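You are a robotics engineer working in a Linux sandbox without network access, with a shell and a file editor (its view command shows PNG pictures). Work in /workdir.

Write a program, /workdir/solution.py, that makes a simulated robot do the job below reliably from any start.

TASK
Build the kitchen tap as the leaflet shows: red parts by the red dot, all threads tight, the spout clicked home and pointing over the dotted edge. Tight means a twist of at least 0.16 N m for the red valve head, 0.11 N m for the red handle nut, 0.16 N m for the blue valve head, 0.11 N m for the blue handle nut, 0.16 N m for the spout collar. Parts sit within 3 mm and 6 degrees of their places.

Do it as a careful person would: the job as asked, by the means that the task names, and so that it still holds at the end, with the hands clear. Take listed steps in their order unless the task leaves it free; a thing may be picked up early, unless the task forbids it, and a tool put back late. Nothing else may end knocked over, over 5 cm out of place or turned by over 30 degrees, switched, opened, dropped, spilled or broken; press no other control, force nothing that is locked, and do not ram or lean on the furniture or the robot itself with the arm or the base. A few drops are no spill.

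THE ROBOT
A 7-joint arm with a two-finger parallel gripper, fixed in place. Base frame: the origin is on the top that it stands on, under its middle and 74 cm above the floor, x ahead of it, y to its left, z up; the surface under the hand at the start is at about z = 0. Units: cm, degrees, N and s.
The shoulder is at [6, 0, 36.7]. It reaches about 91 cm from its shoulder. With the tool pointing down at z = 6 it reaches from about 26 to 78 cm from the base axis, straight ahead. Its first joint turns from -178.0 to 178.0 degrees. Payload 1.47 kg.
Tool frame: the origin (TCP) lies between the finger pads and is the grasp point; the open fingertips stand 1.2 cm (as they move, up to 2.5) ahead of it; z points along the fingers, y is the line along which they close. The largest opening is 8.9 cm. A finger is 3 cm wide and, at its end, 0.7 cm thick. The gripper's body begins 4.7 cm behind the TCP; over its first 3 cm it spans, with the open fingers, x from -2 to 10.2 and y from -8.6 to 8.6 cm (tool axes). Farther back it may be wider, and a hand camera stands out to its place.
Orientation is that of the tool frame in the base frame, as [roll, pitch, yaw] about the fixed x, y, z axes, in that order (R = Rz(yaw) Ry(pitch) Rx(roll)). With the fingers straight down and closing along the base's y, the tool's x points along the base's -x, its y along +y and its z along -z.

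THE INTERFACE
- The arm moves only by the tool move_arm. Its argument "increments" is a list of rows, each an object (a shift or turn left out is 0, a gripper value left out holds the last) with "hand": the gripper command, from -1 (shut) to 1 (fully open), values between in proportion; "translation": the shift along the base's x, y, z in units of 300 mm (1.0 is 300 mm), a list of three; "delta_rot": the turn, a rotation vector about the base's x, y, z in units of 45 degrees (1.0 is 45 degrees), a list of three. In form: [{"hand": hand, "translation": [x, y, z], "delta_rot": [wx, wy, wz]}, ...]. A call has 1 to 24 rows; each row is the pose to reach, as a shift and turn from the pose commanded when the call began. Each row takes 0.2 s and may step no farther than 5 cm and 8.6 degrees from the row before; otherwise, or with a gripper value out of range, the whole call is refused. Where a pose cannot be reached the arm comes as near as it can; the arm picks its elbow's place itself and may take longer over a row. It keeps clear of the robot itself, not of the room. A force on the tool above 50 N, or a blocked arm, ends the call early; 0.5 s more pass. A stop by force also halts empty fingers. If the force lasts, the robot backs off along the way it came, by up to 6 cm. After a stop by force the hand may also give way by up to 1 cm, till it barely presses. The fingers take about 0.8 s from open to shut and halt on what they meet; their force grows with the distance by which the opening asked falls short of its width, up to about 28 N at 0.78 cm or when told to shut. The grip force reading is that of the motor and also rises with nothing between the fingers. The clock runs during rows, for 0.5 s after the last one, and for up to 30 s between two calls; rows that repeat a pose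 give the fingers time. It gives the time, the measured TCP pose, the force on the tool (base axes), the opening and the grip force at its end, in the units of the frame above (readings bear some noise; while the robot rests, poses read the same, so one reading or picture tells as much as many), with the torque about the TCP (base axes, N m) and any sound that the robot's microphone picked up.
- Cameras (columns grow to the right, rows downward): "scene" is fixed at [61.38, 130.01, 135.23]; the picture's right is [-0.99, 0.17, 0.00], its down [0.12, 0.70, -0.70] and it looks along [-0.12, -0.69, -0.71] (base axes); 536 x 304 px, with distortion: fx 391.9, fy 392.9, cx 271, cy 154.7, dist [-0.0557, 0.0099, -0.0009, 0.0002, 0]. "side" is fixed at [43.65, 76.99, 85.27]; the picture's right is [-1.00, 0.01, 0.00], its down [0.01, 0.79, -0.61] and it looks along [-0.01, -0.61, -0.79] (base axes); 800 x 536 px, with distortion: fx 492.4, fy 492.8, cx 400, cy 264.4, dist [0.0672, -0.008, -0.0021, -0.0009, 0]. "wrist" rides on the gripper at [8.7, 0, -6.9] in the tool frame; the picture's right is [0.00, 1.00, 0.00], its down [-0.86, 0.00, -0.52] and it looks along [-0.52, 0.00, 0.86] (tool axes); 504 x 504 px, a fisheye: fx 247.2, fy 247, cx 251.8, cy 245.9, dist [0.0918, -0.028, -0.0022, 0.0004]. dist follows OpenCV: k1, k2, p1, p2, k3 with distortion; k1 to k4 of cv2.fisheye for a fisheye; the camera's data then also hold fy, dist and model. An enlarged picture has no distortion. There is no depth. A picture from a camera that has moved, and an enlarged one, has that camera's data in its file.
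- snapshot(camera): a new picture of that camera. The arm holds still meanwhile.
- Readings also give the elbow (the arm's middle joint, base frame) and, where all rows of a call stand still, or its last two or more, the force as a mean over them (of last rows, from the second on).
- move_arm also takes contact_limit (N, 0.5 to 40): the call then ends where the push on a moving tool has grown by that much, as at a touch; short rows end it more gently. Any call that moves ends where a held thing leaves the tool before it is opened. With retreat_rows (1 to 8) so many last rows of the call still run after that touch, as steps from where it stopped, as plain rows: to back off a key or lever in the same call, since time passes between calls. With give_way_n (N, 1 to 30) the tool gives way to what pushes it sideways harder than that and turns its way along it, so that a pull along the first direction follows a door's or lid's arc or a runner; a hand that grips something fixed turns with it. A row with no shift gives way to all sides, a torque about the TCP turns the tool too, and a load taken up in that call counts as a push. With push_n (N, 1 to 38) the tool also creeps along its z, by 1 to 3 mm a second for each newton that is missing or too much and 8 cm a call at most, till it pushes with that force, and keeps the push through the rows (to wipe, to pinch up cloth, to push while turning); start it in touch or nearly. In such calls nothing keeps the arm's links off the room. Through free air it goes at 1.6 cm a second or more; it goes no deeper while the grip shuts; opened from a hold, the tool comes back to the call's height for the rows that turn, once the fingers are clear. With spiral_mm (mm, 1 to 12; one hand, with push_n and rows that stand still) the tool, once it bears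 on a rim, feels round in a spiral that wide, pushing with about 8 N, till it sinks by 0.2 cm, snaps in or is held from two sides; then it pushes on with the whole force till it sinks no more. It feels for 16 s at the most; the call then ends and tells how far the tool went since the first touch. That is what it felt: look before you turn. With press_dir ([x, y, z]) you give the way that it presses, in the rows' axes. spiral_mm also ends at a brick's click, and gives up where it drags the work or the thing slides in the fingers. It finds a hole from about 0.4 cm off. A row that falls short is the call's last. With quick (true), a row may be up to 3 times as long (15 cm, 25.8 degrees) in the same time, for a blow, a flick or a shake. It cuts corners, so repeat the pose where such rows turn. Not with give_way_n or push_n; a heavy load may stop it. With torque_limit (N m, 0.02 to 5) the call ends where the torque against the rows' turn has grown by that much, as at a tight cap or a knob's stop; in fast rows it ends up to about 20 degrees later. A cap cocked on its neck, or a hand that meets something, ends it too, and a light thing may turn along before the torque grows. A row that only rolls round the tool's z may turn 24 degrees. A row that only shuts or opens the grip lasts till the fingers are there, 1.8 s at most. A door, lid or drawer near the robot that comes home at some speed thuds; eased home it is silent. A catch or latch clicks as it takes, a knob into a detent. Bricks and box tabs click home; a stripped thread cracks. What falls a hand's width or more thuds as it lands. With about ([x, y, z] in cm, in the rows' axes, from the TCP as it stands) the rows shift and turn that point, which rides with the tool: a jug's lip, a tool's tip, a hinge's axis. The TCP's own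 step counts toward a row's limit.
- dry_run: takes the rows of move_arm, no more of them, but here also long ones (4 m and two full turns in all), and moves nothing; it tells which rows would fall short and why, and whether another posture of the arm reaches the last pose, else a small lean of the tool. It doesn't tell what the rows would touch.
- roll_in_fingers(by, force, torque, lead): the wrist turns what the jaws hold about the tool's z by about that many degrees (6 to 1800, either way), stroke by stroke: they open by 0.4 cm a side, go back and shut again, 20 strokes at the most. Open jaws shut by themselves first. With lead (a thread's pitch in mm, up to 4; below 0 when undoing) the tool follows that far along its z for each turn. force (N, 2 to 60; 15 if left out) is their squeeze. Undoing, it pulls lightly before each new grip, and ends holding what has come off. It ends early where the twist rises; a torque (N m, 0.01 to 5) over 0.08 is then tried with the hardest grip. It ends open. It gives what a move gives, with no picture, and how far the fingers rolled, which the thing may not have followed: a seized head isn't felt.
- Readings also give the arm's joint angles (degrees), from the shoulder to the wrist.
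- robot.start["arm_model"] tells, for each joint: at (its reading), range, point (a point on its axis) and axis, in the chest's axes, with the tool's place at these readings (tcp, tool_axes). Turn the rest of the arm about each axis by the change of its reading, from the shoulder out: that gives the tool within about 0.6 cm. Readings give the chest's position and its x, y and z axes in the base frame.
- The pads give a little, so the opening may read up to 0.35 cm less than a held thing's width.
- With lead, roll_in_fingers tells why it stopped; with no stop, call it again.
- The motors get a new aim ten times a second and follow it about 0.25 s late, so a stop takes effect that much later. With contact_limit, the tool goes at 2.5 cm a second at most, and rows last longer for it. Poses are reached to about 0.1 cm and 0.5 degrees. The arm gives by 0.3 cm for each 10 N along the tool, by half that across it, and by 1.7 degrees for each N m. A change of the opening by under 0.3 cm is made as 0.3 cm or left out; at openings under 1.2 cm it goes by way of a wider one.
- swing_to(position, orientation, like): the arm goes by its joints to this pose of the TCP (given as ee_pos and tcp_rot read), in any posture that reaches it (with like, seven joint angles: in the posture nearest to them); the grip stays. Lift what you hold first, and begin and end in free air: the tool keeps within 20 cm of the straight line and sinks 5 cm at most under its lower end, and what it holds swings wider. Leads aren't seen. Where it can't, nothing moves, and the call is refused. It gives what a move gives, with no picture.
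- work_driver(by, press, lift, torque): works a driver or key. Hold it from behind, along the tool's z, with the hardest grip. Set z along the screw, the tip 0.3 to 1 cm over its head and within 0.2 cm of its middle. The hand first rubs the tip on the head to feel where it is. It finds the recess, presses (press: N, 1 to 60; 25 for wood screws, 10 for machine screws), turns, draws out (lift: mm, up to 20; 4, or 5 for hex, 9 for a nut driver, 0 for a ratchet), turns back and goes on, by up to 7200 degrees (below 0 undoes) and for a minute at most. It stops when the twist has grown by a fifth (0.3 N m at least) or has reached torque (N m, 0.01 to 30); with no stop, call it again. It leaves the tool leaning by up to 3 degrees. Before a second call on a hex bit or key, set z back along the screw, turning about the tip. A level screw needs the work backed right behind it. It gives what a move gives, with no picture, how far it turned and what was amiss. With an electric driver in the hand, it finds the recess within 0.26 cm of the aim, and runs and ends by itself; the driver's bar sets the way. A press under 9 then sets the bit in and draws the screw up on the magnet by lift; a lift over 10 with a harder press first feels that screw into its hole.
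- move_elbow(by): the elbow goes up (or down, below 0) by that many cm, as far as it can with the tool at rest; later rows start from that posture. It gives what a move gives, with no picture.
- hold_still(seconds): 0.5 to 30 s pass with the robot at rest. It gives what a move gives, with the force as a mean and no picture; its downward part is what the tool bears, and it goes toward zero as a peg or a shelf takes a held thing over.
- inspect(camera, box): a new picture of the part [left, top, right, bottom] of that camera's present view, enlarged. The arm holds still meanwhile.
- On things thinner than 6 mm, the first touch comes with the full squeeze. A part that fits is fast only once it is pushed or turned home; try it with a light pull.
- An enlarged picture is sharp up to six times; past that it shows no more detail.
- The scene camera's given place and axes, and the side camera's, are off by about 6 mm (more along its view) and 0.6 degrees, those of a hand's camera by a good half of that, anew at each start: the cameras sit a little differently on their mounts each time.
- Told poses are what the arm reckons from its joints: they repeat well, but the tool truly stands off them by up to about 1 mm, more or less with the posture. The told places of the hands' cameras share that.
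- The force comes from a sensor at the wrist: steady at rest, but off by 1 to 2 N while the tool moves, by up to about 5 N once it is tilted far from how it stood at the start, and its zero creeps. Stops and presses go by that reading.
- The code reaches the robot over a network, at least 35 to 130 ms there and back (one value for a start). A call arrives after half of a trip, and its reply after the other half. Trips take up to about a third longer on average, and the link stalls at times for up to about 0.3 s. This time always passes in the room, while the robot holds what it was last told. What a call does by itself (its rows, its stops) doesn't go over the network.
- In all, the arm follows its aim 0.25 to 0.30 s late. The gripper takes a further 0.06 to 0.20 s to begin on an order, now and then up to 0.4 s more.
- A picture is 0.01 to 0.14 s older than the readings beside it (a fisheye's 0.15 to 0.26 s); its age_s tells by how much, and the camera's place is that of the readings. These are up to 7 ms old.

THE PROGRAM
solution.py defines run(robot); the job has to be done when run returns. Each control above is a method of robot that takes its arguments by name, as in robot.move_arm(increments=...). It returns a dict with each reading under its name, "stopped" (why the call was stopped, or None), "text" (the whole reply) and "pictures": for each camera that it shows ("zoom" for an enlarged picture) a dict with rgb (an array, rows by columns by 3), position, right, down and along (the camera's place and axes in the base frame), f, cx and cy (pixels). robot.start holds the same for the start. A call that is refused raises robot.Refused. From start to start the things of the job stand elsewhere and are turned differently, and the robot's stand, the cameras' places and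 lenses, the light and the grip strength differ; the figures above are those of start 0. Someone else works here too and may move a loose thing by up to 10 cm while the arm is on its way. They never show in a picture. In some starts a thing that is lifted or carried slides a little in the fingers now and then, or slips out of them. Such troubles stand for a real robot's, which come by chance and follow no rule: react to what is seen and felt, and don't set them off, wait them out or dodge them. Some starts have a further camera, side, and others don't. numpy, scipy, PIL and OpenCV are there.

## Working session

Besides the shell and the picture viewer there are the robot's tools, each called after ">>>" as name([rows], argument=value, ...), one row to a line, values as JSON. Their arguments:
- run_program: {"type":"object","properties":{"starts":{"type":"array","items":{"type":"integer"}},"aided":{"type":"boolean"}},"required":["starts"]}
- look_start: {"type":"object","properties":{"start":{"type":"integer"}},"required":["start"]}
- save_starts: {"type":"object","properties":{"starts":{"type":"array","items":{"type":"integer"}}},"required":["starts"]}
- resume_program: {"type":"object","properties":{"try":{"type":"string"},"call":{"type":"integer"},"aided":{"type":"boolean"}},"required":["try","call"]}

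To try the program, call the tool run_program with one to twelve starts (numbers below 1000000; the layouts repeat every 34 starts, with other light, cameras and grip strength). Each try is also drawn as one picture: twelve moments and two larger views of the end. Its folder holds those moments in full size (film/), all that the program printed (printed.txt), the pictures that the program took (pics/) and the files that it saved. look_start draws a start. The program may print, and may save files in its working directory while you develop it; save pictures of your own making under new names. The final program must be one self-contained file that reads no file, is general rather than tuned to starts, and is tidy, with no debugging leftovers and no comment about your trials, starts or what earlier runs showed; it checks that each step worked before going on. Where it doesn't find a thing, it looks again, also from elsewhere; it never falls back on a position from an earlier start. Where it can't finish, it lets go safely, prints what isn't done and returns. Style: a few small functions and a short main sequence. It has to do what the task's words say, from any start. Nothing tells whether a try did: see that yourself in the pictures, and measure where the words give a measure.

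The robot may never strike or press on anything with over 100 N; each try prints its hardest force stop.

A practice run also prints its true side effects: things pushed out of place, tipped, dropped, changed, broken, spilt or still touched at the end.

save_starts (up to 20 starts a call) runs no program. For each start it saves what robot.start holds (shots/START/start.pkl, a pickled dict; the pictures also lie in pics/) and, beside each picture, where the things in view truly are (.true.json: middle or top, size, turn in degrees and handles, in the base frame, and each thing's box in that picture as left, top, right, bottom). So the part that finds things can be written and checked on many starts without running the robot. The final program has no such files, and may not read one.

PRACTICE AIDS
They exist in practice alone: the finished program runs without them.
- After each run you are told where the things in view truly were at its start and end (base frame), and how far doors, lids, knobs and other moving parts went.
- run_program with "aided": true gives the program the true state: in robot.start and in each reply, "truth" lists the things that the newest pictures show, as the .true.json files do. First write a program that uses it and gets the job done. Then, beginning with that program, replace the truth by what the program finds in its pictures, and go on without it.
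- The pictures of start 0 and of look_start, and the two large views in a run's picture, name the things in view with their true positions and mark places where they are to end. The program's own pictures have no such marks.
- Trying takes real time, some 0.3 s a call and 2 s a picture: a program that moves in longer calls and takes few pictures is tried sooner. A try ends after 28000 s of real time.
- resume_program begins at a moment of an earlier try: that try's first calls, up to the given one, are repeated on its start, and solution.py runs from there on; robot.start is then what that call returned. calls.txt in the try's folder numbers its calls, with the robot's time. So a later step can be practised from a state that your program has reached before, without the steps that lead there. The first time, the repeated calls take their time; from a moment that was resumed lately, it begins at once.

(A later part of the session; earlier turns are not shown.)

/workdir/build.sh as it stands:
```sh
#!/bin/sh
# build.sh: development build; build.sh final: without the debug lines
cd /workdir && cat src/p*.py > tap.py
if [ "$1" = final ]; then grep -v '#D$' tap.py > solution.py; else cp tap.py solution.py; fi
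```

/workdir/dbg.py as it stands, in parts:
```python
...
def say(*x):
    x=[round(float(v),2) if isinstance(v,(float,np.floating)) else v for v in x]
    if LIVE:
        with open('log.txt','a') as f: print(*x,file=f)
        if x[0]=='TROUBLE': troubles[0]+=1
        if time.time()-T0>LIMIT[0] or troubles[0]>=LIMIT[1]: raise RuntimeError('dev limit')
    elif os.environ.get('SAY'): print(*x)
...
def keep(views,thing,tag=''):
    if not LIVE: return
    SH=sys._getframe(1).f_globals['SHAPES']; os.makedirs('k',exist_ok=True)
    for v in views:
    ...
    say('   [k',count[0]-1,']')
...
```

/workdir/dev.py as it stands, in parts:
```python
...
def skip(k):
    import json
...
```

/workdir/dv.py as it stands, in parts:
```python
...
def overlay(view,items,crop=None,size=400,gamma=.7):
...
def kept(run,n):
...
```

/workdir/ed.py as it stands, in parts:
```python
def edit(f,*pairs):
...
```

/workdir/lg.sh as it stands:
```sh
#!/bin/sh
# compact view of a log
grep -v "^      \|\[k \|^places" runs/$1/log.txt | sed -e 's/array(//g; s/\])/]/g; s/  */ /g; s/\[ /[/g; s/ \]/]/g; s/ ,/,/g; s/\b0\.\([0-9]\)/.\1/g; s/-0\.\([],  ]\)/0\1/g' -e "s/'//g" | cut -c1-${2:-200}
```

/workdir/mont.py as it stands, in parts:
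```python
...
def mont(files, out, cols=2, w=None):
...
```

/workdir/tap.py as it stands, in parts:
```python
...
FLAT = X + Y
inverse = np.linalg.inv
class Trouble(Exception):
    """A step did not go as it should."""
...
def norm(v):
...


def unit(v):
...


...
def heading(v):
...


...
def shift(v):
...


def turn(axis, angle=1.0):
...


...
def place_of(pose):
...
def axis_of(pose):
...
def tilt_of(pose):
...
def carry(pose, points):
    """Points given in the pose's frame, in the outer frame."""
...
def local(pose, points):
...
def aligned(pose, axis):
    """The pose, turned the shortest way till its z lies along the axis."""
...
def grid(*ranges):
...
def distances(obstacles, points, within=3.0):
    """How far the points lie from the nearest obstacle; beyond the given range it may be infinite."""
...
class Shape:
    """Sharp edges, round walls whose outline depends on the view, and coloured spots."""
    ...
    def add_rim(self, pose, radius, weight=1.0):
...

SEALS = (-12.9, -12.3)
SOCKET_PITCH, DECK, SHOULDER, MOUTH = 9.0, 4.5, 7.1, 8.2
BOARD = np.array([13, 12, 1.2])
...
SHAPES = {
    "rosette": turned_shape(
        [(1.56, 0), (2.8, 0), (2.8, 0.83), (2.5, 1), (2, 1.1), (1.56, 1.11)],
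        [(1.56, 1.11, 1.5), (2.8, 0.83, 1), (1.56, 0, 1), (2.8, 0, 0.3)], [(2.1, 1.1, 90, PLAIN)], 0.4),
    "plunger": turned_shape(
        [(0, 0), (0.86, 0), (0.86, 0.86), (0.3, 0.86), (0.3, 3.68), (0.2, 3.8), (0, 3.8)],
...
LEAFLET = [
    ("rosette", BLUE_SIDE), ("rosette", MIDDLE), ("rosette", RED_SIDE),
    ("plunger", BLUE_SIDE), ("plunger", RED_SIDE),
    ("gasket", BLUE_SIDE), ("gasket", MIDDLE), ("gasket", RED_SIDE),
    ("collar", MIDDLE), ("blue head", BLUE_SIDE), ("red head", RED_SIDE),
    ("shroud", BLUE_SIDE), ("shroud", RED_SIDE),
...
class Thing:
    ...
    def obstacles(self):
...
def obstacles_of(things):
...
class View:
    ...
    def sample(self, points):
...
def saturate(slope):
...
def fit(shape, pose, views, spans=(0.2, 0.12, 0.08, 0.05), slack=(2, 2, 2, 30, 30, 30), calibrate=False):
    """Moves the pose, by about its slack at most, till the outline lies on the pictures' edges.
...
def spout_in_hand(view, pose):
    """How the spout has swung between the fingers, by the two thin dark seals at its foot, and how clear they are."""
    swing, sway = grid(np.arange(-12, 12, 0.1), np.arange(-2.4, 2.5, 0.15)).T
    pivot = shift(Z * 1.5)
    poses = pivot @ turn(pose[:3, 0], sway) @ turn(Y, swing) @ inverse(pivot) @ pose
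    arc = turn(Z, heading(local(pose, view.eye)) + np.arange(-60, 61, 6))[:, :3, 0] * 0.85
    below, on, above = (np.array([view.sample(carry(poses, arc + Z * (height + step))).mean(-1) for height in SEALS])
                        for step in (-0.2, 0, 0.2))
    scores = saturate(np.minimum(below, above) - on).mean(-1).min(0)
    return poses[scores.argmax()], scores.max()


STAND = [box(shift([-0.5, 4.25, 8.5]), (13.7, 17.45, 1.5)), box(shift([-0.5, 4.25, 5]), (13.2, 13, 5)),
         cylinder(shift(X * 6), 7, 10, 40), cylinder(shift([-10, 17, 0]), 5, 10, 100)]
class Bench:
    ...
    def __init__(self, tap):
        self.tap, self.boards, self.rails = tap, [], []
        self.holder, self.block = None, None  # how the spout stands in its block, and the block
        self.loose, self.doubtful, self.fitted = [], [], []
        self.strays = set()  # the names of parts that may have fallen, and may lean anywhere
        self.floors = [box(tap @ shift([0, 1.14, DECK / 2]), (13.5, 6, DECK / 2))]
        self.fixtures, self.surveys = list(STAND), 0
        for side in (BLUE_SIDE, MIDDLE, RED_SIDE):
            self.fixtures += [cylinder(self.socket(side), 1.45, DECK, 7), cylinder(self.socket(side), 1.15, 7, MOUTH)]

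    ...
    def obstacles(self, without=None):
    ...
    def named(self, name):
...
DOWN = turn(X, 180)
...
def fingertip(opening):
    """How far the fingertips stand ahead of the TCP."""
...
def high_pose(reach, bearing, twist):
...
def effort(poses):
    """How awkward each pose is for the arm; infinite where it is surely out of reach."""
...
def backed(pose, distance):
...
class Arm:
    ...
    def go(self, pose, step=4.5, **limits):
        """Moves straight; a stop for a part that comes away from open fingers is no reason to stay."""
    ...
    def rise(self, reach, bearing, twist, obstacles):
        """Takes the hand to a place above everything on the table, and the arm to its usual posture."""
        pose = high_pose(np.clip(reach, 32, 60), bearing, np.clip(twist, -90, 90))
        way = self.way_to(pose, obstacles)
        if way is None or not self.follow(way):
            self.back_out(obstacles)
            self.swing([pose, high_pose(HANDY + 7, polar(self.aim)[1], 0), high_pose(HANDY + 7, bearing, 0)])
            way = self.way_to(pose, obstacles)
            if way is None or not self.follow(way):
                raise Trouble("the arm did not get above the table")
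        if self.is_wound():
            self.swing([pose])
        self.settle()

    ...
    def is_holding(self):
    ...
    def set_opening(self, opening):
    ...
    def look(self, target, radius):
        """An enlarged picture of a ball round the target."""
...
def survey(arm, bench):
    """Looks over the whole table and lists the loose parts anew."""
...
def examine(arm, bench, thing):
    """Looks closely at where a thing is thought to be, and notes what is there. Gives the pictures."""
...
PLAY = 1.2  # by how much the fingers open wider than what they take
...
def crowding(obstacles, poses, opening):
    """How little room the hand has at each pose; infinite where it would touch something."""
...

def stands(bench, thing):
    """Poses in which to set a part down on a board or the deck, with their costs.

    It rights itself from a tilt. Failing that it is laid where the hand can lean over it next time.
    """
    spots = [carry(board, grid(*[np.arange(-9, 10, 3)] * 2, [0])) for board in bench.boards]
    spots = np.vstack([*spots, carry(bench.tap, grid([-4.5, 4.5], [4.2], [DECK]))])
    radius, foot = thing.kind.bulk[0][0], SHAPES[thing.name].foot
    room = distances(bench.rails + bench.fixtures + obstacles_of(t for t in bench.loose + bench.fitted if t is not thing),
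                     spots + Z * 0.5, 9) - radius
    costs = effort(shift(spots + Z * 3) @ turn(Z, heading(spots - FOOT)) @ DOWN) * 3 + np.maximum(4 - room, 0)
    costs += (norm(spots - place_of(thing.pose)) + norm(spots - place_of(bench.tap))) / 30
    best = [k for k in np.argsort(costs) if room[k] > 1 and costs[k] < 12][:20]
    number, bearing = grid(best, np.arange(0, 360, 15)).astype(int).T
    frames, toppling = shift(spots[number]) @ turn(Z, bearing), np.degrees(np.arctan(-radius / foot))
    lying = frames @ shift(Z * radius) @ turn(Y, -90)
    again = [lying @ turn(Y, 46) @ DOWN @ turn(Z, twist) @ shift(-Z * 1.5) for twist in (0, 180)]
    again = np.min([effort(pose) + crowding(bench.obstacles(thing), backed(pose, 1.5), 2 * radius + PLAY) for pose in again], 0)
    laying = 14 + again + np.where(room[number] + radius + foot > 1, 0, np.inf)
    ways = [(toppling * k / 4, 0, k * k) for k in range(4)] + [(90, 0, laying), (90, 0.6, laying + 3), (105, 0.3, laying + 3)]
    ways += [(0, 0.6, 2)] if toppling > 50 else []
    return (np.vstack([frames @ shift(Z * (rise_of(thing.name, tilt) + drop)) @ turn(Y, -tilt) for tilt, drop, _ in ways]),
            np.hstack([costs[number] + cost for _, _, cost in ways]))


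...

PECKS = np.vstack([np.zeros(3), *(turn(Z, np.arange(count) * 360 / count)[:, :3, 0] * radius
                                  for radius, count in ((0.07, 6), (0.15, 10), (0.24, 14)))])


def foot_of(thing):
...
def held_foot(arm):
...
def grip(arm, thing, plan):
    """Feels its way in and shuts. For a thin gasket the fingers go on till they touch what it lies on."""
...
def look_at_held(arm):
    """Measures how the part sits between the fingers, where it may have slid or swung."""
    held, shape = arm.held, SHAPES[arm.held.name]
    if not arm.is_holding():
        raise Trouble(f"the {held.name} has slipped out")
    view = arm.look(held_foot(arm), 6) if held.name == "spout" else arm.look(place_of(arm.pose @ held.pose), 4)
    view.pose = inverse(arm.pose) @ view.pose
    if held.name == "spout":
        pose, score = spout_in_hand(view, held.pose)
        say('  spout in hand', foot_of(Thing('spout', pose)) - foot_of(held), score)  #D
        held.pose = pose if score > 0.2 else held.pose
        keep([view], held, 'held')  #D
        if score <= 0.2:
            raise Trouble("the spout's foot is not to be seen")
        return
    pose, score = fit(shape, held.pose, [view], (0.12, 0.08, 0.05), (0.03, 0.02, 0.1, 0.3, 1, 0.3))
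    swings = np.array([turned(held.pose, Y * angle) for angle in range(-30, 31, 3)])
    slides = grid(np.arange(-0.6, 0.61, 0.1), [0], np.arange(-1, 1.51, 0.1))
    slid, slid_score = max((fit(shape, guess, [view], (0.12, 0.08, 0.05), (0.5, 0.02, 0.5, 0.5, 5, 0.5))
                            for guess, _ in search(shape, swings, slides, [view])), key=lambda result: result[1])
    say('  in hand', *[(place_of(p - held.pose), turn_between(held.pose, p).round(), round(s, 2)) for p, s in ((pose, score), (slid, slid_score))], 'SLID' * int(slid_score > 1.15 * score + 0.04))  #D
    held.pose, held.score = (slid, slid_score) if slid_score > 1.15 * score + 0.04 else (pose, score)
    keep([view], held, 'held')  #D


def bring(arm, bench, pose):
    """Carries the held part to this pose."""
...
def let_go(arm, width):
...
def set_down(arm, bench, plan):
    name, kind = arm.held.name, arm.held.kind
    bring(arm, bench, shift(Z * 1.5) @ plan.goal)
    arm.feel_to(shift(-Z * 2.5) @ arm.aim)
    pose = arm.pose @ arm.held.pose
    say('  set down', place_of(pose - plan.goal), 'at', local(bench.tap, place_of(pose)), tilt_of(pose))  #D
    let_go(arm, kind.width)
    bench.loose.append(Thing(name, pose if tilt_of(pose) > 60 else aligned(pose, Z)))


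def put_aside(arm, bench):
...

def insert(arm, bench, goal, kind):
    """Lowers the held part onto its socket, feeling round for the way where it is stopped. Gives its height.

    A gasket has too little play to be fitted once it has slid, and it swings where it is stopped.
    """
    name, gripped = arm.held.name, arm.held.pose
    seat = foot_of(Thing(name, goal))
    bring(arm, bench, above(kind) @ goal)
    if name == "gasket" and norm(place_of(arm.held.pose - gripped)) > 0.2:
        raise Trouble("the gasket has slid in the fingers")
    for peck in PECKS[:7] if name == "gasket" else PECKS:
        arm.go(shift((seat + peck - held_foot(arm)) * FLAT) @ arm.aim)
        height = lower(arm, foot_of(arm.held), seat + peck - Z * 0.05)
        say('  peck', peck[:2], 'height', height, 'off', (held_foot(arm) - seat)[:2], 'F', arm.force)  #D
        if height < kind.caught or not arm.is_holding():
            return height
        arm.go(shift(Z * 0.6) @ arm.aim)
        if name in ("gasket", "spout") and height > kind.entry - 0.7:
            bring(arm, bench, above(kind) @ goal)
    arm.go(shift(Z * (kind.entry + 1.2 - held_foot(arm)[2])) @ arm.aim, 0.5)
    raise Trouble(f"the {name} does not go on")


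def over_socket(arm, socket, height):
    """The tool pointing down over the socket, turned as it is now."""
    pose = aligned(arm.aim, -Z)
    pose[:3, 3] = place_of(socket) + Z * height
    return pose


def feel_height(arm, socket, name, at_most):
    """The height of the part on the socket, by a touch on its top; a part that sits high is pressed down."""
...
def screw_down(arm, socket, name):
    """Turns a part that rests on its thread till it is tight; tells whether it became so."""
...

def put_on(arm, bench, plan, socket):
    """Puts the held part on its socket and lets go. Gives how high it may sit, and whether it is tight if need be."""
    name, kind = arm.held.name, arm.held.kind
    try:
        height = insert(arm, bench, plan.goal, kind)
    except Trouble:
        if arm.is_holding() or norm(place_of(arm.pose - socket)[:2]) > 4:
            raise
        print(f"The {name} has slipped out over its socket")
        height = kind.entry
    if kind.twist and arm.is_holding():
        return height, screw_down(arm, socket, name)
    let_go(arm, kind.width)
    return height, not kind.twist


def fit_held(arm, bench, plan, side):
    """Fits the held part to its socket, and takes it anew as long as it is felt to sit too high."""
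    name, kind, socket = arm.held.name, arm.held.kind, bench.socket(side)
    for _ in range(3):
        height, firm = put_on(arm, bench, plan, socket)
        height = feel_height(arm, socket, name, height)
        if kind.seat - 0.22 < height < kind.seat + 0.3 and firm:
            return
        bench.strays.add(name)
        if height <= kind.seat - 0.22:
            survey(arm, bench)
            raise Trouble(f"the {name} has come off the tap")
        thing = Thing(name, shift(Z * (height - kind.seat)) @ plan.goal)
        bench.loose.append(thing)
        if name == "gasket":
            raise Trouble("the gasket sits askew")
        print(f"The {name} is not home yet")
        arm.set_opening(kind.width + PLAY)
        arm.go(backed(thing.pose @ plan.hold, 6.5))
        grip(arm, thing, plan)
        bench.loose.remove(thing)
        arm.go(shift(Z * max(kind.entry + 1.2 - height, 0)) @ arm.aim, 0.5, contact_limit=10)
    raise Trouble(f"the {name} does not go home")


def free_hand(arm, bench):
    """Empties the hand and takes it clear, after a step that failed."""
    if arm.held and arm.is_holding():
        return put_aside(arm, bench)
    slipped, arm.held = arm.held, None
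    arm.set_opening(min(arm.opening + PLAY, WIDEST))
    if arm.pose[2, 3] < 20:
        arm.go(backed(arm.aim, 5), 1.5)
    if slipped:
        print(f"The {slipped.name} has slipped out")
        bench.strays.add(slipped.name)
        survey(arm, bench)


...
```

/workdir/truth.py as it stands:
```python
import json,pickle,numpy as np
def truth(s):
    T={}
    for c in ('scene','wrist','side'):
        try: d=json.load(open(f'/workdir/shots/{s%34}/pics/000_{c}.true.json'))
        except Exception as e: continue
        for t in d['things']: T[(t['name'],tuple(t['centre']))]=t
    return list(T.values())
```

```bash
cd /workdir && for s in 47 41; do echo "#### $s"; ./lg.sh 019_start$s 200 | sed -n '/== rosette -1/,$p' | grep -v "bedded\|in hand\|swing\|swung\|dry \[\|gripped\|last look" | cut -c1-190 | awk '/^==/{h=$0;next} {if(h){print h;h=""} print}'; done
```

```text
#### 47
== rosette -1 clock 81.8 real 210
 examined rosette [44.9 13.63 1.1] [(rosette, .64, 13, .13), (rosette, .65, 13, .13), (shroud, .2, 99, .88), (shroud, .2, 96, 1.04)]
DROP rosette [27.96 -1.71 11.38]
TROUBLE the arm did not get there [-4.0, 49.4, 21.8, 99.1, -37.2, 1.7, 10.0]
 examined rosette [27.61 -1.61 1.88] [(rosette, .71, 0, .24), (rosette, .71, 0, .24), (collar, .16, 6, 1.17), (shroud, .17, 95, .76)]
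 peck [0. 0.] height 4.67 off [.04 0.] F [-.1 -.1 1.4]
 felt rosette 4.69 off [.04 -.04] open 4.0
== rosette 0 clock 300.6 real 539
 examined rosette [34.7 7.07 1.86] [(rosette, .62, 0, .19), (rosette, .62, 0, .19), (shroud, .14, 99, 1.38), (shroud, .14, 95, 1.43)]
DROP rosette [-.56 -.5 10.92]
 felt rosette 5.62 off [0. -.02] open 4.05
 pressed 4.27
TROUBLE the rosette has come off the tap [-76.2, -32.1, -13.6, 136.5, -7.4, 74.9, 31.9]
 examined rosette [-.87 -.84 7.43] [(rosette, .57, 61, .08), (rosette, .29, 122, .15)]
 set down [-.05 -.04 -.68] at [-26.8 -2.35 1.99] 19.74
 examined rosette [-26.8 -2.35 1.99] [(rosette, .66, 0, .34), (rosette, .66, 0, .34), (shroud, .12, 95, .22), (collar, .15, 19, .52)]
 peck [0. 0.] height 4.7 off [.02 .05] F [-.5 .5 6.3]
 felt rosette 4.67 off [.07 .04] open 4.05
== plunger -1 clock 532.5 real 927
 examined plunger [28.25 9.92 3.15] [(plunger, .63, 0, .09)]
DROP plunger [-6.95 .92 12.69]
 felt plunger 5.08 off [-.04 -.01] open .0
TROUBLE the plunger has come off the tap [27.8, 26.8, 22.7, 74.3, -10.0, 80.7, 6.1]
 examined plunger [-3.46 4.34 5.43] [(plunger, .47, 101, .2), (plunger, .47, 101, .2), (rosette, .09, 106, 2.56)]
TROUBLE no room
TROUBLE the hand does not get at the plunger [14.1, -14.3, 9.5, 171.2, 12.4, 8.1, -8.6]
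 examined plunger [-3.47 4.31 5.23] [(plunger, .44, 101, .01), (plunger, .44, 101, .01), (rosette, .09, 106, 2.67), (rosette, .16, 104, 1.29)]
 touched short by [0 -.05 .09] [-.3 -.2 .4]
 set down [-.06 .02 -.55] at [-26.76 .71 1.51] 90.38
 examined plunger [-26.76 .71 1.51] [(plunger, .62, 101, .33), (plunger, .62, 101, .33)]
TROUBLE no room
 examined handle [-30.27 7.05 2.1] [(handle, .57, 2, .22), (handle, .55, 4, .22), (plunger, .22, 150, 1.04)]
 examined plunger [28.4 5.3 3.13] [(plunger, .72, 0, .09), (plunger, .72, 0, .09)]
 peck [0. 0.] height 5.9 off [.07 0] F [-.6 -.3 7.2]
 felt plunger 5.89 off [.09 -.02] open .0
== gasket -1 clock 799.1 real 1332
 examined gasket [36.86 15.76 2.2] [(gasket, .62, 0, .1), (shroud, .17, 97, 1.55), (red nut, .25, 170, .74)]
DROP gasket [-8.61 -.01 14.04]
 felt gasket 7.07 off [0. .02] open 2.67
#### 41
== rosette 0 clock 71.8 real 278
 examined rosette [20.06 -.86 1.67] [(rosette, .65, 0, .08), (rosette, .42, 171, .11), (shroud, .16, 97, .57), (collar, .15, 7, .76)]
DROP rosette [3.02 -.81 11.26]
 felt rosette 4.71 off [.04 .01] open 4.03
== gasket 0 clock 145.4 real 347
 examined gasket [37.27 15.13 2.23] [(gasket, .47, 0, .07), (rosette, .23, 10, .65), (collar, .14, 23, .57)]
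DROP gasket [.46 -.98 10.93]
 felt gasket 6.76 off [-.05 -.01] open 2.68
TROUBLE the gasket has come off the tap [41.5, 26.3, 17.0, 74.4, -7.6, 80.5, -20.6]
 examined gasket [29.77 15.16 2.3] [(gasket, .5, 4, .17), (gasket, .5, 4, .17), (rosette, .16, 19, .98), (rosette, .17, 23, 1.04)]
 peck [0. 0.] height 7.26 off [.06 -.02] F [-1.2 -1.6 6.]
 felt gasket 7.1 off [-.04 -.02] open 2.68
== collar 0 clock 311.3 real 651
 examined collar [-30.4 -1.15 2.15] [(collar, .62, 0, .09), (collar, .23, 22, .26), (shroud, .1, 86, 1.77), (handle, .16, 9, .44)]
DROP collar [-.63 -.73 22.26]
 felt collar 6.59 off [-.01 .01] open .0
 short None out of reach, approached as far as the arm can: row 1 (row 1: the arm would meet the robots body; short by 1.0 cm and 2.0 degrees)
TROUBLE the collar has come off the tap [34.4, 10.7, 2.1, 95.1, -.5, 74.2, 25.4]
 examined collar [-4.6 -10.17 1.09] [(collar, .53, 0, .19), (collar, .53, 0, .19), (rosette, .12, 23, .77), (shroud, .15, 89, 1.83)]
 peck [0. 0.] height 8.2 off [-.03 .01] F [-2.6 -.1 6.]
 rolled -.6 5.41 [.2 .1 -.1] [-44.4, 169.6] fingers rolled: 1080.0 strokes: 7
 rolled -.73 5.41 [.1 .2 -.2] [-15.6, -3.5] fingers rolled: 217.0 strokes: 4 stopped: the twist at the wrist rose to the torque asked for
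 felt collar 7.39 off [-.04 -.02] open .0
== blue head -1 clock 584.5 real 1080
 examined blue head [20.51 7.12 4.44] [(blue head, .26, 0, .3), (red head, .16, 0, .05), (rosette, .11, 21, 2.05), (plunger, .13, 0, 1.4)]
DROP blue head [-.69 -.78 13.75]
TROUBLE the arm did not get there [5.9, -.1, -15.9, 153.5, -.1, 26.6, -4.2]
 set down [.05 .02 -.11] at [-20.69 -2.17 4.38] .17
 examined blue head [-20.69 -2.17 4.38] [(blue head, .39, 0, .15), (blue head, .17, 2, .55), (shroud, .17, 167, 2.46), (red head, .15, 0, .1)]
 peck [0. 0.] height 8.12 off [-.03 -.01] F [-2.7 1.2 5.8]
 rolled -.52 4.21 [.1 0. -.1] [-2.5, 155.1] fingers rolled: 1060.0 strokes: 7
 rolled -.61 4.21 [0. .2 0.] [-7.8, -10.9] fingers rolled: 183.0 strokes: 4 stopped: the twist at the wrist rose to the torque asked for
 felt blue head 7.38 off [-.04 .02] open .0
```

```bash
cd /workdir && cp -r src src_bak6 && cat ed.py && cat > e1.py <<'E'
from ed import *
edit('p4',
('''    poses = pivot @ turn(pose[:3, 0], sway) @ turn(Y, swing) @ inverse(pivot) @ pose
    arc = turn(Z, heading(local(pose, view.eye)) + np.arange(-60, 61, 6))[:, :3, 0] * 0.85
    below, on, above = (np.array([view.sample(carry(poses, arc + Z * (height + step))).mean(-1) for height in SEALS])
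                        for step in (-0.2, 0, 0.2))
    scores = saturate(np.minimum(below, above) - on).mean(-1).min(0)
''','''    poses = pivot @ turn(unit(np.cross(Y, axis_of(pose))), sway) @ turn(Y, swing) @ inverse(pivot) @ pose
    arc = turn(Z, heading(local(pose, view.eye)) + np.arange(-60, 61, 6))[:, :3, 0] * 0.85
    lower, between, upper, over = (view.sample(carry(poses, arc + Z * (LOWER_SEAL + 0.3 * k))).mean(-1) for k in range(4))
    scores = np.minimum(saturate(np.minimum(between, over) - upper).mean(-1), saturate(between - lower).mean(-1))
'''))
edit('p2',('SEALS = (-12.9, -12.3)\n','LOWER_SEAL = -12.9\n'))
E
python3 e1.py && ./build.sh && cat > s35.py <<'E'
from dv import *
for run in ('019_start44','019_start59','018_start34','018_start39','018_start47','018_start38'):
    k=0
    for f in sorted(glob.glob(f'/workdir/runs/{run}/k/*.pkl'))[-600:]:
        n=int(f[-7:-4]); d=pickle.load(open(f,'rb'))
        if d['tag']!='held' or d['name']!='spout': continue
        t,v=kept(run,n)
        k+=1
        if np.median(v.rgb)<130 and k>3: continue
        p,s=spout_in_hand(v,t.pose); print(run,n,round(s,2),foot_of(Thing('spout',p))-foot_of(t),int(np.median(v.rgb)))
        if k>45: break
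E
./py s35.py
```

```text
def edit(f,*pairs):
    import glob
    p=glob.glob('/workdir/src/'+f+'*')[0]; s=open(p).read()
    for a,b in pairs:
        assert a in s,(f,a)
        s=s.replace(a,b)
    open(p,'w').write(s)
def between(f,a,b,new):
    import glob
    p=glob.glob('/workdir/src/'+f+'*')[0]; s=open(p).read(); i=s.index(a); j=s.index(b,i) if b else len(s)
    open(p,'w').write(s[:i]+new+s[j:])
019_start44 17 0.39 [-0.11  0.23  0.06] 167
019_start44 18 0.48 [ 0.05  0.09 -0.03] 68
019_start44 19 0.51 [ 0.03  0.09 -0.02] 61
019_start59 13 0.67 [-0.13  0.05  0.08] 181
019_start59 14 0.49 [-0. -0.  0.] 85
019_start59 18 0.67 [-0.08 -0.05  0.05] 185
019_start59 29 0.66 [-0.11 -0.05  0.06] 172
019_start59 39 0.65 [0.   0.05 0.  ] 176
018_start34 97 0.91 [ 0.02 -0.    0.  ] 184
018_start39 101 0.91 [-0. -0.  0.] 173
018_start47 91 0.83 [ 0.02  0.04 -0.  ] 175
018_start38 91 0.17 [ 2.62  0.29 -0.27] 214
018_start38 92 0.18 [ 2.69 -0.11 -0.28] 216
018_start38 93 0.15 [ 2.71 -0.07 -0.29] 194
```

```bash
cd /workdir && cat > s36.py <<'E'
from dv import *
sh=Shape()
for h in (-12.9,-12.3,-13.5): sh.add_rim(shift(Z*h),.85)
ims=[]
for run,n in (('019_start44',17),('019_start44',18),('019_start59',13),('019_start59',14)):
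    t,v=kept(run,n); p,s=spout_in_hand(v,t.pose)
    ims.append(overlay(v,[(sh,p)],(carry(p,np.array([[0,0,-13.0]]))[0],1.6),400,.7))
mont(ims,'/tmp/m.png',4)
E
./py s36.py
```

```text
(no output)
```

View /tmp/m.png

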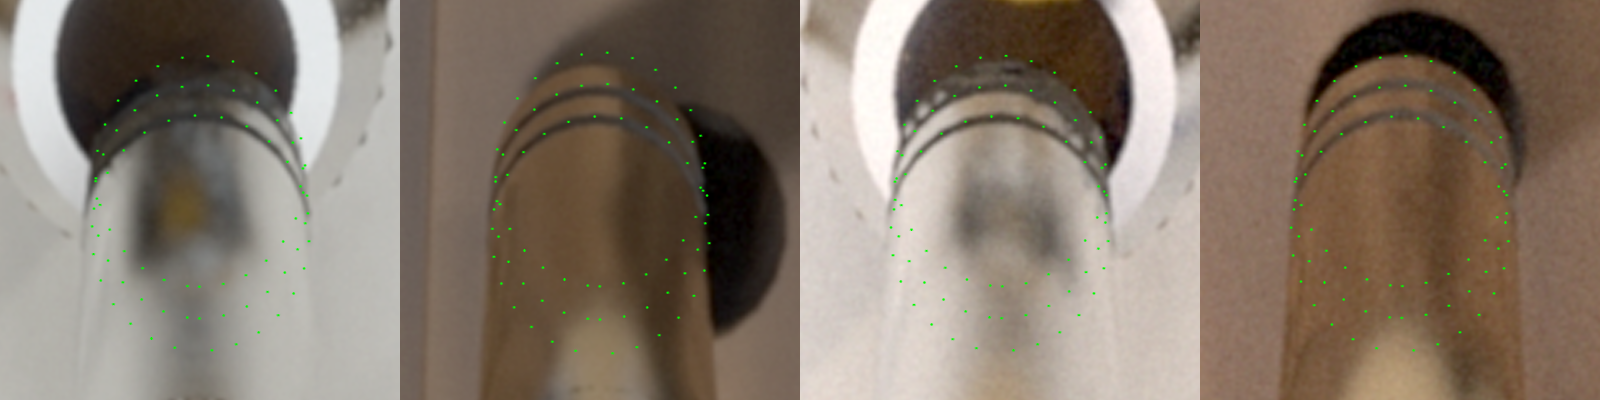

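```bash
cd /workdir && cat > e2.py <<'E'
from ed import *
edit('p5',('''        pose = high_pose(np.clip(reach, 32, 60), bearing, np.clip(twist, -90, 90))
''','''        bearing = np.clip(bearing, -140, 100)
        pose = high_pose(np.clip(reach, 32, 60), bearing, np.clip(twist, -90, 90))
'''))
edit('p4',('''        self.fixtures, self.surveys = list(STAND), 0
''','''        self.fixtures, self.surveys, self.put_down = list(STAND), 0, []
'''))
between('p7','def stands(bench, thing):','    number, bearing = grid(best','''def free_spots(bench, thing):
    """Places to set a part down where the hand can come straight from above, their room and their costs.

    Only the part that is due next may stand on the deck, and a place that was tried counts as worse.
    """
    kind, spots = thing.kind, [carry(board, grid(*[np.arange(-9, 10, 3)] * 2, [0])) for board in bench.boards]
    if thing.name == LEAFLET[len(bench.fitted)][0]:
        spots.append(carry(bench.tap, grid([-4.5, 4.5], [4.2], [DECK])))
    spots, (height, depth) = np.vstack(spots), kind.grips[0]
    room = distances(bench.rails + bench.fixtures + obstacles_of(t for t in bench.loose + bench.fitted if t is not thing),
                     spots + Z * 0.5, 9) - kind.bulk[0][0]
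    hands = shift(spots + Z * (max(height - depth, 0.1) + fingertip(kind.width)))[:, None] @ turn(Z, np.arange(0, 360, 30)) @ DOWN
    hands = hands.reshape(-1, 4, 4)
    costs = 3 * effort(hands) + sum(crowding(bench.obstacles(thing), backed(hands, back), kind.width + PLAY) for back in (0, 5))
    costs = costs.reshape(len(spots), -1).min(1) + np.maximum(4 - room, 0)
    costs += (norm(spots - place_of(thing.pose)) + norm(spots - place_of(bench.tap))) / 30
    costs += sum(2 * (norm((spots - place)[:, :2]) < 2) for name, place in bench.put_down if name == thing.name)
    best = [k for k in np.argsort(costs) if room[k] > 1 and costs[k] < 14][:20]
    return spots[best], room[best], costs[best]


def stands(bench, thing):
    """Poses in which to set a part down on a board or the deck, with their costs.

    It rights itself from a tilt. Failing that it is laid where the hand can lean over it next time.
    """
    spots, room, costs = free_spots(bench, thing)
    radius, foot = thing.kind.bulk[0][0], SHAPES[thing.name].foot
''')
edit('p7',('grid(best, np.arange(0, 360, 15))','grid(range(len(spots)), np.arange(0, 360, 15))'))
edit('p8',
('''        held.pose = pose if score > 0.2 else held.pose
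''','''        held.pose = pose if score > 0.26 else held.pose
'''),('if score <= 0.2:','if score <= 0.26:'),
('''    bench.loose.append(Thing(name, pose if tilt_of(pose) > 60 else aligned(pose, Z)))
''','''    bench.loose.append(Thing(name, pose if tilt_of(pose) > 60 else aligned(pose, Z)))
    bench.put_down.append((name, place_of(pose)))
'''),
('''PECKS = np.vstack([np.zeros(3), *(turn(Z, np.arange(count) * 360 / count)[:, :3, 0] * radius
                                  for radius, count in ((0.07, 6), (0.15, 10), (0.24, 14)))])
''','''PECKS = np.vstack([np.zeros(3), *(turn(Z, np.arange(count) * 144)[:, :3, 0] * 0.11 for count in [5]),
                   *(turn(Z, np.arange(count) * 720 / count)[:, :3, 0] * radius for radius, count in ((0.19, 9), (0.29, 13)))])
'''))
edit('p8',('''PECKS = np.vstack([np.zeros(3), *(turn(Z, np.arange(count) * 144)[:, :3, 0] * 0.11 for count in [5]),
                   *(turn(Z, np.arange(count) * 720 / count)[:, :3, 0] * radius for radius, count in ((0.19, 9), (0.29, 13)))])
''','''PECKS = np.vstack([np.zeros(3), *(turn(Z, np.arange(count) * 720 / count)[:, :3, 0] * radius
                                  for radius, count in ((0.11, 5), (0.19, 9), (0.28, 13)))])
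'''))
between('p8','def insert(arm, bench, goal, kind):','def over_socket','''def sighted(arm, bench, goal):
    """The goal, shifted to where the camera sees the bare socket from the pose that the arm is in."""
    view = arm.look(place_of(goal), 4)
    tap, score = fit(SHAPES["sockets"], bench.tap, [view], (0.15, 0.1, 0.06, 0.04), (0.2, 0.2, *[0.001] * 4))
    say('  socket seen', place_of(tap - bench.tap), score)  #D
    keep([view], Thing('sockets', tap, score), 'socket')  #D
    return shift(place_of(tap - bench.tap)) @ goal if score > 0.3 else goal


def insert(arm, bench, goal, kind):
    """Lowers the held part onto its socket, feeling round for the way where it is stopped. Gives its height.

    A gasket has too little play to be fitted once it has slid. It may swing where it is stopped, and so may
    the spout, for which that touch also tells how far it has slid along its stem.
    """
    name, gripped = arm.held.name, arm.held.pose
    bring(arm, bench, above(kind) @ goal)
    if name == "gasket":
        if norm(place_of(arm.held.pose - gripped)) > 0.25:
            raise Trouble("the gasket has slid in the fingers")
        goal = sighted(arm, bench, goal)
    seat = foot_of(Thing(name, goal))
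    for peck in PECKS[:10] if name == "gasket" else PECKS:
        arm.go(shift((seat + peck - held_foot(arm)) * FLAT) @ arm.aim)
        height = lower(arm, foot_of(arm.held), seat + peck - Z * 0.05)
        say('  peck', peck[:2], 'height', height, 'off', (held_foot(arm) - seat)[:2], 'F', arm.force)  #D
        if height < kind.caught or not arm.is_holding():
            return height
        arm.go(shift(Z * 0.6) @ arm.aim)
        if name == "spout" and height > kind.entry + 0.15:
            arm.held.pose = arm.held.pose @ shift(Z * (kind.entry - height))
        if name in ("gasket", "spout") and height > kind.entry - 0.7:
            bring(arm, bench, above(kind) @ goal)
    arm.go(shift(Z * (kind.entry + 1.2 - held_foot(arm)[2])) @ arm.aim, 0.5)
    raise Trouble(f"the {name} does not go on")


''')
between('p8','def put_on(arm, bench, plan, socket):','def free_hand','''def put_on(arm, bench, plan, socket):
    """Puts the held part on its socket and lets go. Gives how high it may sit, and whether all went as it should."""
    name, kind = arm.held.name, arm.held.kind
    try:
        height = insert(arm, bench, plan.goal, kind)
    except Trouble:
        if arm.is_holding() or norm(place_of(arm.pose - socket)[:2]) > 4:
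            raise
        print(f"The {name} has slipped out over its socket")
        height = kind.entry
    guided = arm.is_holding()
    if kind.twist and guided:
        return height, screw_down(arm, socket, name)
    let_go(arm, kind.width)
    return height, guided


def check_fallen(arm, bench, thing):
    """Makes sure by a close look that a part which fell onto its socket lies as it should."""
    name, seat = thing.name, thing.pose
    examine(arm, bench, thing)
    if thing not in bench.named(name):
        survey(arm, bench)
        raise Trouble(f"the {name} has come off the tap")
    if tilt_of(thing.pose) > 8 or norm(place_of(thing.pose - seat)) > 0.35:
        raise Trouble(f"the {name} sits askew")
    bench.loose.remove(thing)


def fit_held(arm, bench, plan, side):
    """Fits the held part to its socket, and takes it anew as long as it is felt to sit too high."""
    name, kind, socket = arm.held.name, arm.held.kind, bench.socket(side)
    for _ in range(3):
        height, well = put_on(arm, bench, plan, socket)
        height = feel_height(arm, socket, name, height)
        level = kind.seat - 0.25 < height < kind.seat + 0.3
        if level and well:
            return
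        bench.strays.add(name)
        if height <= kind.seat - 0.25:
            survey(arm, bench)
            raise Trouble(f"the {name} has come off the tap")
        thing = Thing(name, shift(Z * (height - kind.seat)) @ plan.goal)
        bench.loose.append(thing)
        if name == "gasket" or (level and not kind.twist):
            return check_fallen(arm, bench, thing)
        print(f"The {name} is not home yet")
        arm.set_opening(kind.width + PLAY)
        arm.go(backed(thing.pose @ plan.hold, 6.5))
        grip(arm, thing, plan)
        bench.loose.remove(thing)
        arm.go(shift(Z * max(kind.entry + 1.2 - height, 0)) @ arm.aim, 0.5, contact_limit=10)
    raise Trouble(f"the {name} does not go home")


''')
E
python3 e2.py && ./build.sh && grep -n "height <= \|seat - 0.2" src/p8*; grep -h "felt gasket\|felt rosette\|felt plunger" runs/01[89]_start*/log.txt | awk '{print $2,$3}' | sort | uniq -c | awk '{printf "%s:%s(%s) ",$2,$3,$1}'
```

```text
280:        level = kind.seat - 0.25 < height < kind.seat + 0.3
284:        if height <= kind.seat - 0.25:
gasket:6.68(1) gasket:6.76(1) gasket:6.97(2) gasket:7.01(1) gasket:7.05(4) gasket:7.06(1) gasket:7.07(10) gasket:7.08(5) gasket:7.09(5) gasket:7.1(3) gasket:7.11(3) gasket:7.77(1) gasket:7.87(1) plunger:5.08(1) plunger:5.86(2) plunger:5.87(4) plunger:5.88(4) plunger:5.89(6) plunger:5.9(1) plunger:5.91(1) plunger:5.92(1) rosette:4.65(1) rosette:4.66(3) rosette:4.67(4) rosette:4.68(8) rosette:4.69(3) rosette:4.7(6) rosette:4.71(2) rosette:4.72(3) rosette:4.73(2) rosette:5.62(1) 
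```

```bash
cd /workdir && cat > e3.py <<'E'
from ed import *
edit('p8',('''def check_fallen(arm, bench, thing):
    """Makes sure by a close look that a part which fell onto its socket lies as it should."""
    name, seat = thing.name, thing.pose
    examine(arm, bench, thing)
''','''def check_fallen(arm, bench, name, seat):
    """Makes sure by a close look that a part which fell onto its socket lies as it should."""
    thing = Thing(name, seat)
    bench.loose.append(thing)
    examine(arm, bench, thing)
'''),('''        thing = Thing(name, shift(Z * (height - kind.seat)) @ plan.goal)
        bench.loose.append(thing)
        if name == "gasket" or (level and not kind.twist):
            return check_fallen(arm, bench, thing)
        print(f"The {name} is not home yet")
''','''        if name == "gasket" or (level and not kind.twist):
            return check_fallen(arm, bench, name, plan.goal)
        print(f"The {name} is not home yet")
        thing = Thing(name, shift(Z * (height - kind.seat)) @ plan.goal)
        bench.loose.append(thing)
'''))
E
python3 e3.py && ./build.sh && python3 - <<'E'
import json
al=set(range(18))
d={}
for s,dist in ((35,30),(37,22),(40,14),(42,7),(43,36)):
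    d[str(s)]=sorted(al-{17}); d['drop%d'%s]=[[17,dist]]
d['38']=sorted(al-{8,17})
d['54']=sorted(al-{3,4,5,6,7})
d['44']=sorted(al-{8,17})
json.dump(d,open('/workdir/skip.json','w'))
E
echo "1800 2" > limit.txt; sed -i 's/or troubles\[0\]>=LIMIT\[1\]/or troubles[0]>=(LIMIT[1] if re.search(r"start(35|37|40|42|43)$",os.getcwd()) else 10)/' dbg.py; grep -n "dev limit" dbg.py
```

```text
11:        if time.time()-T0>LIMIT[0] or troubles[0]>=(LIMIT[1] if re.search(r"start(35|37|40|42|43)$",os.getcwd()) else 10): raise RuntimeError('dev limit')
```

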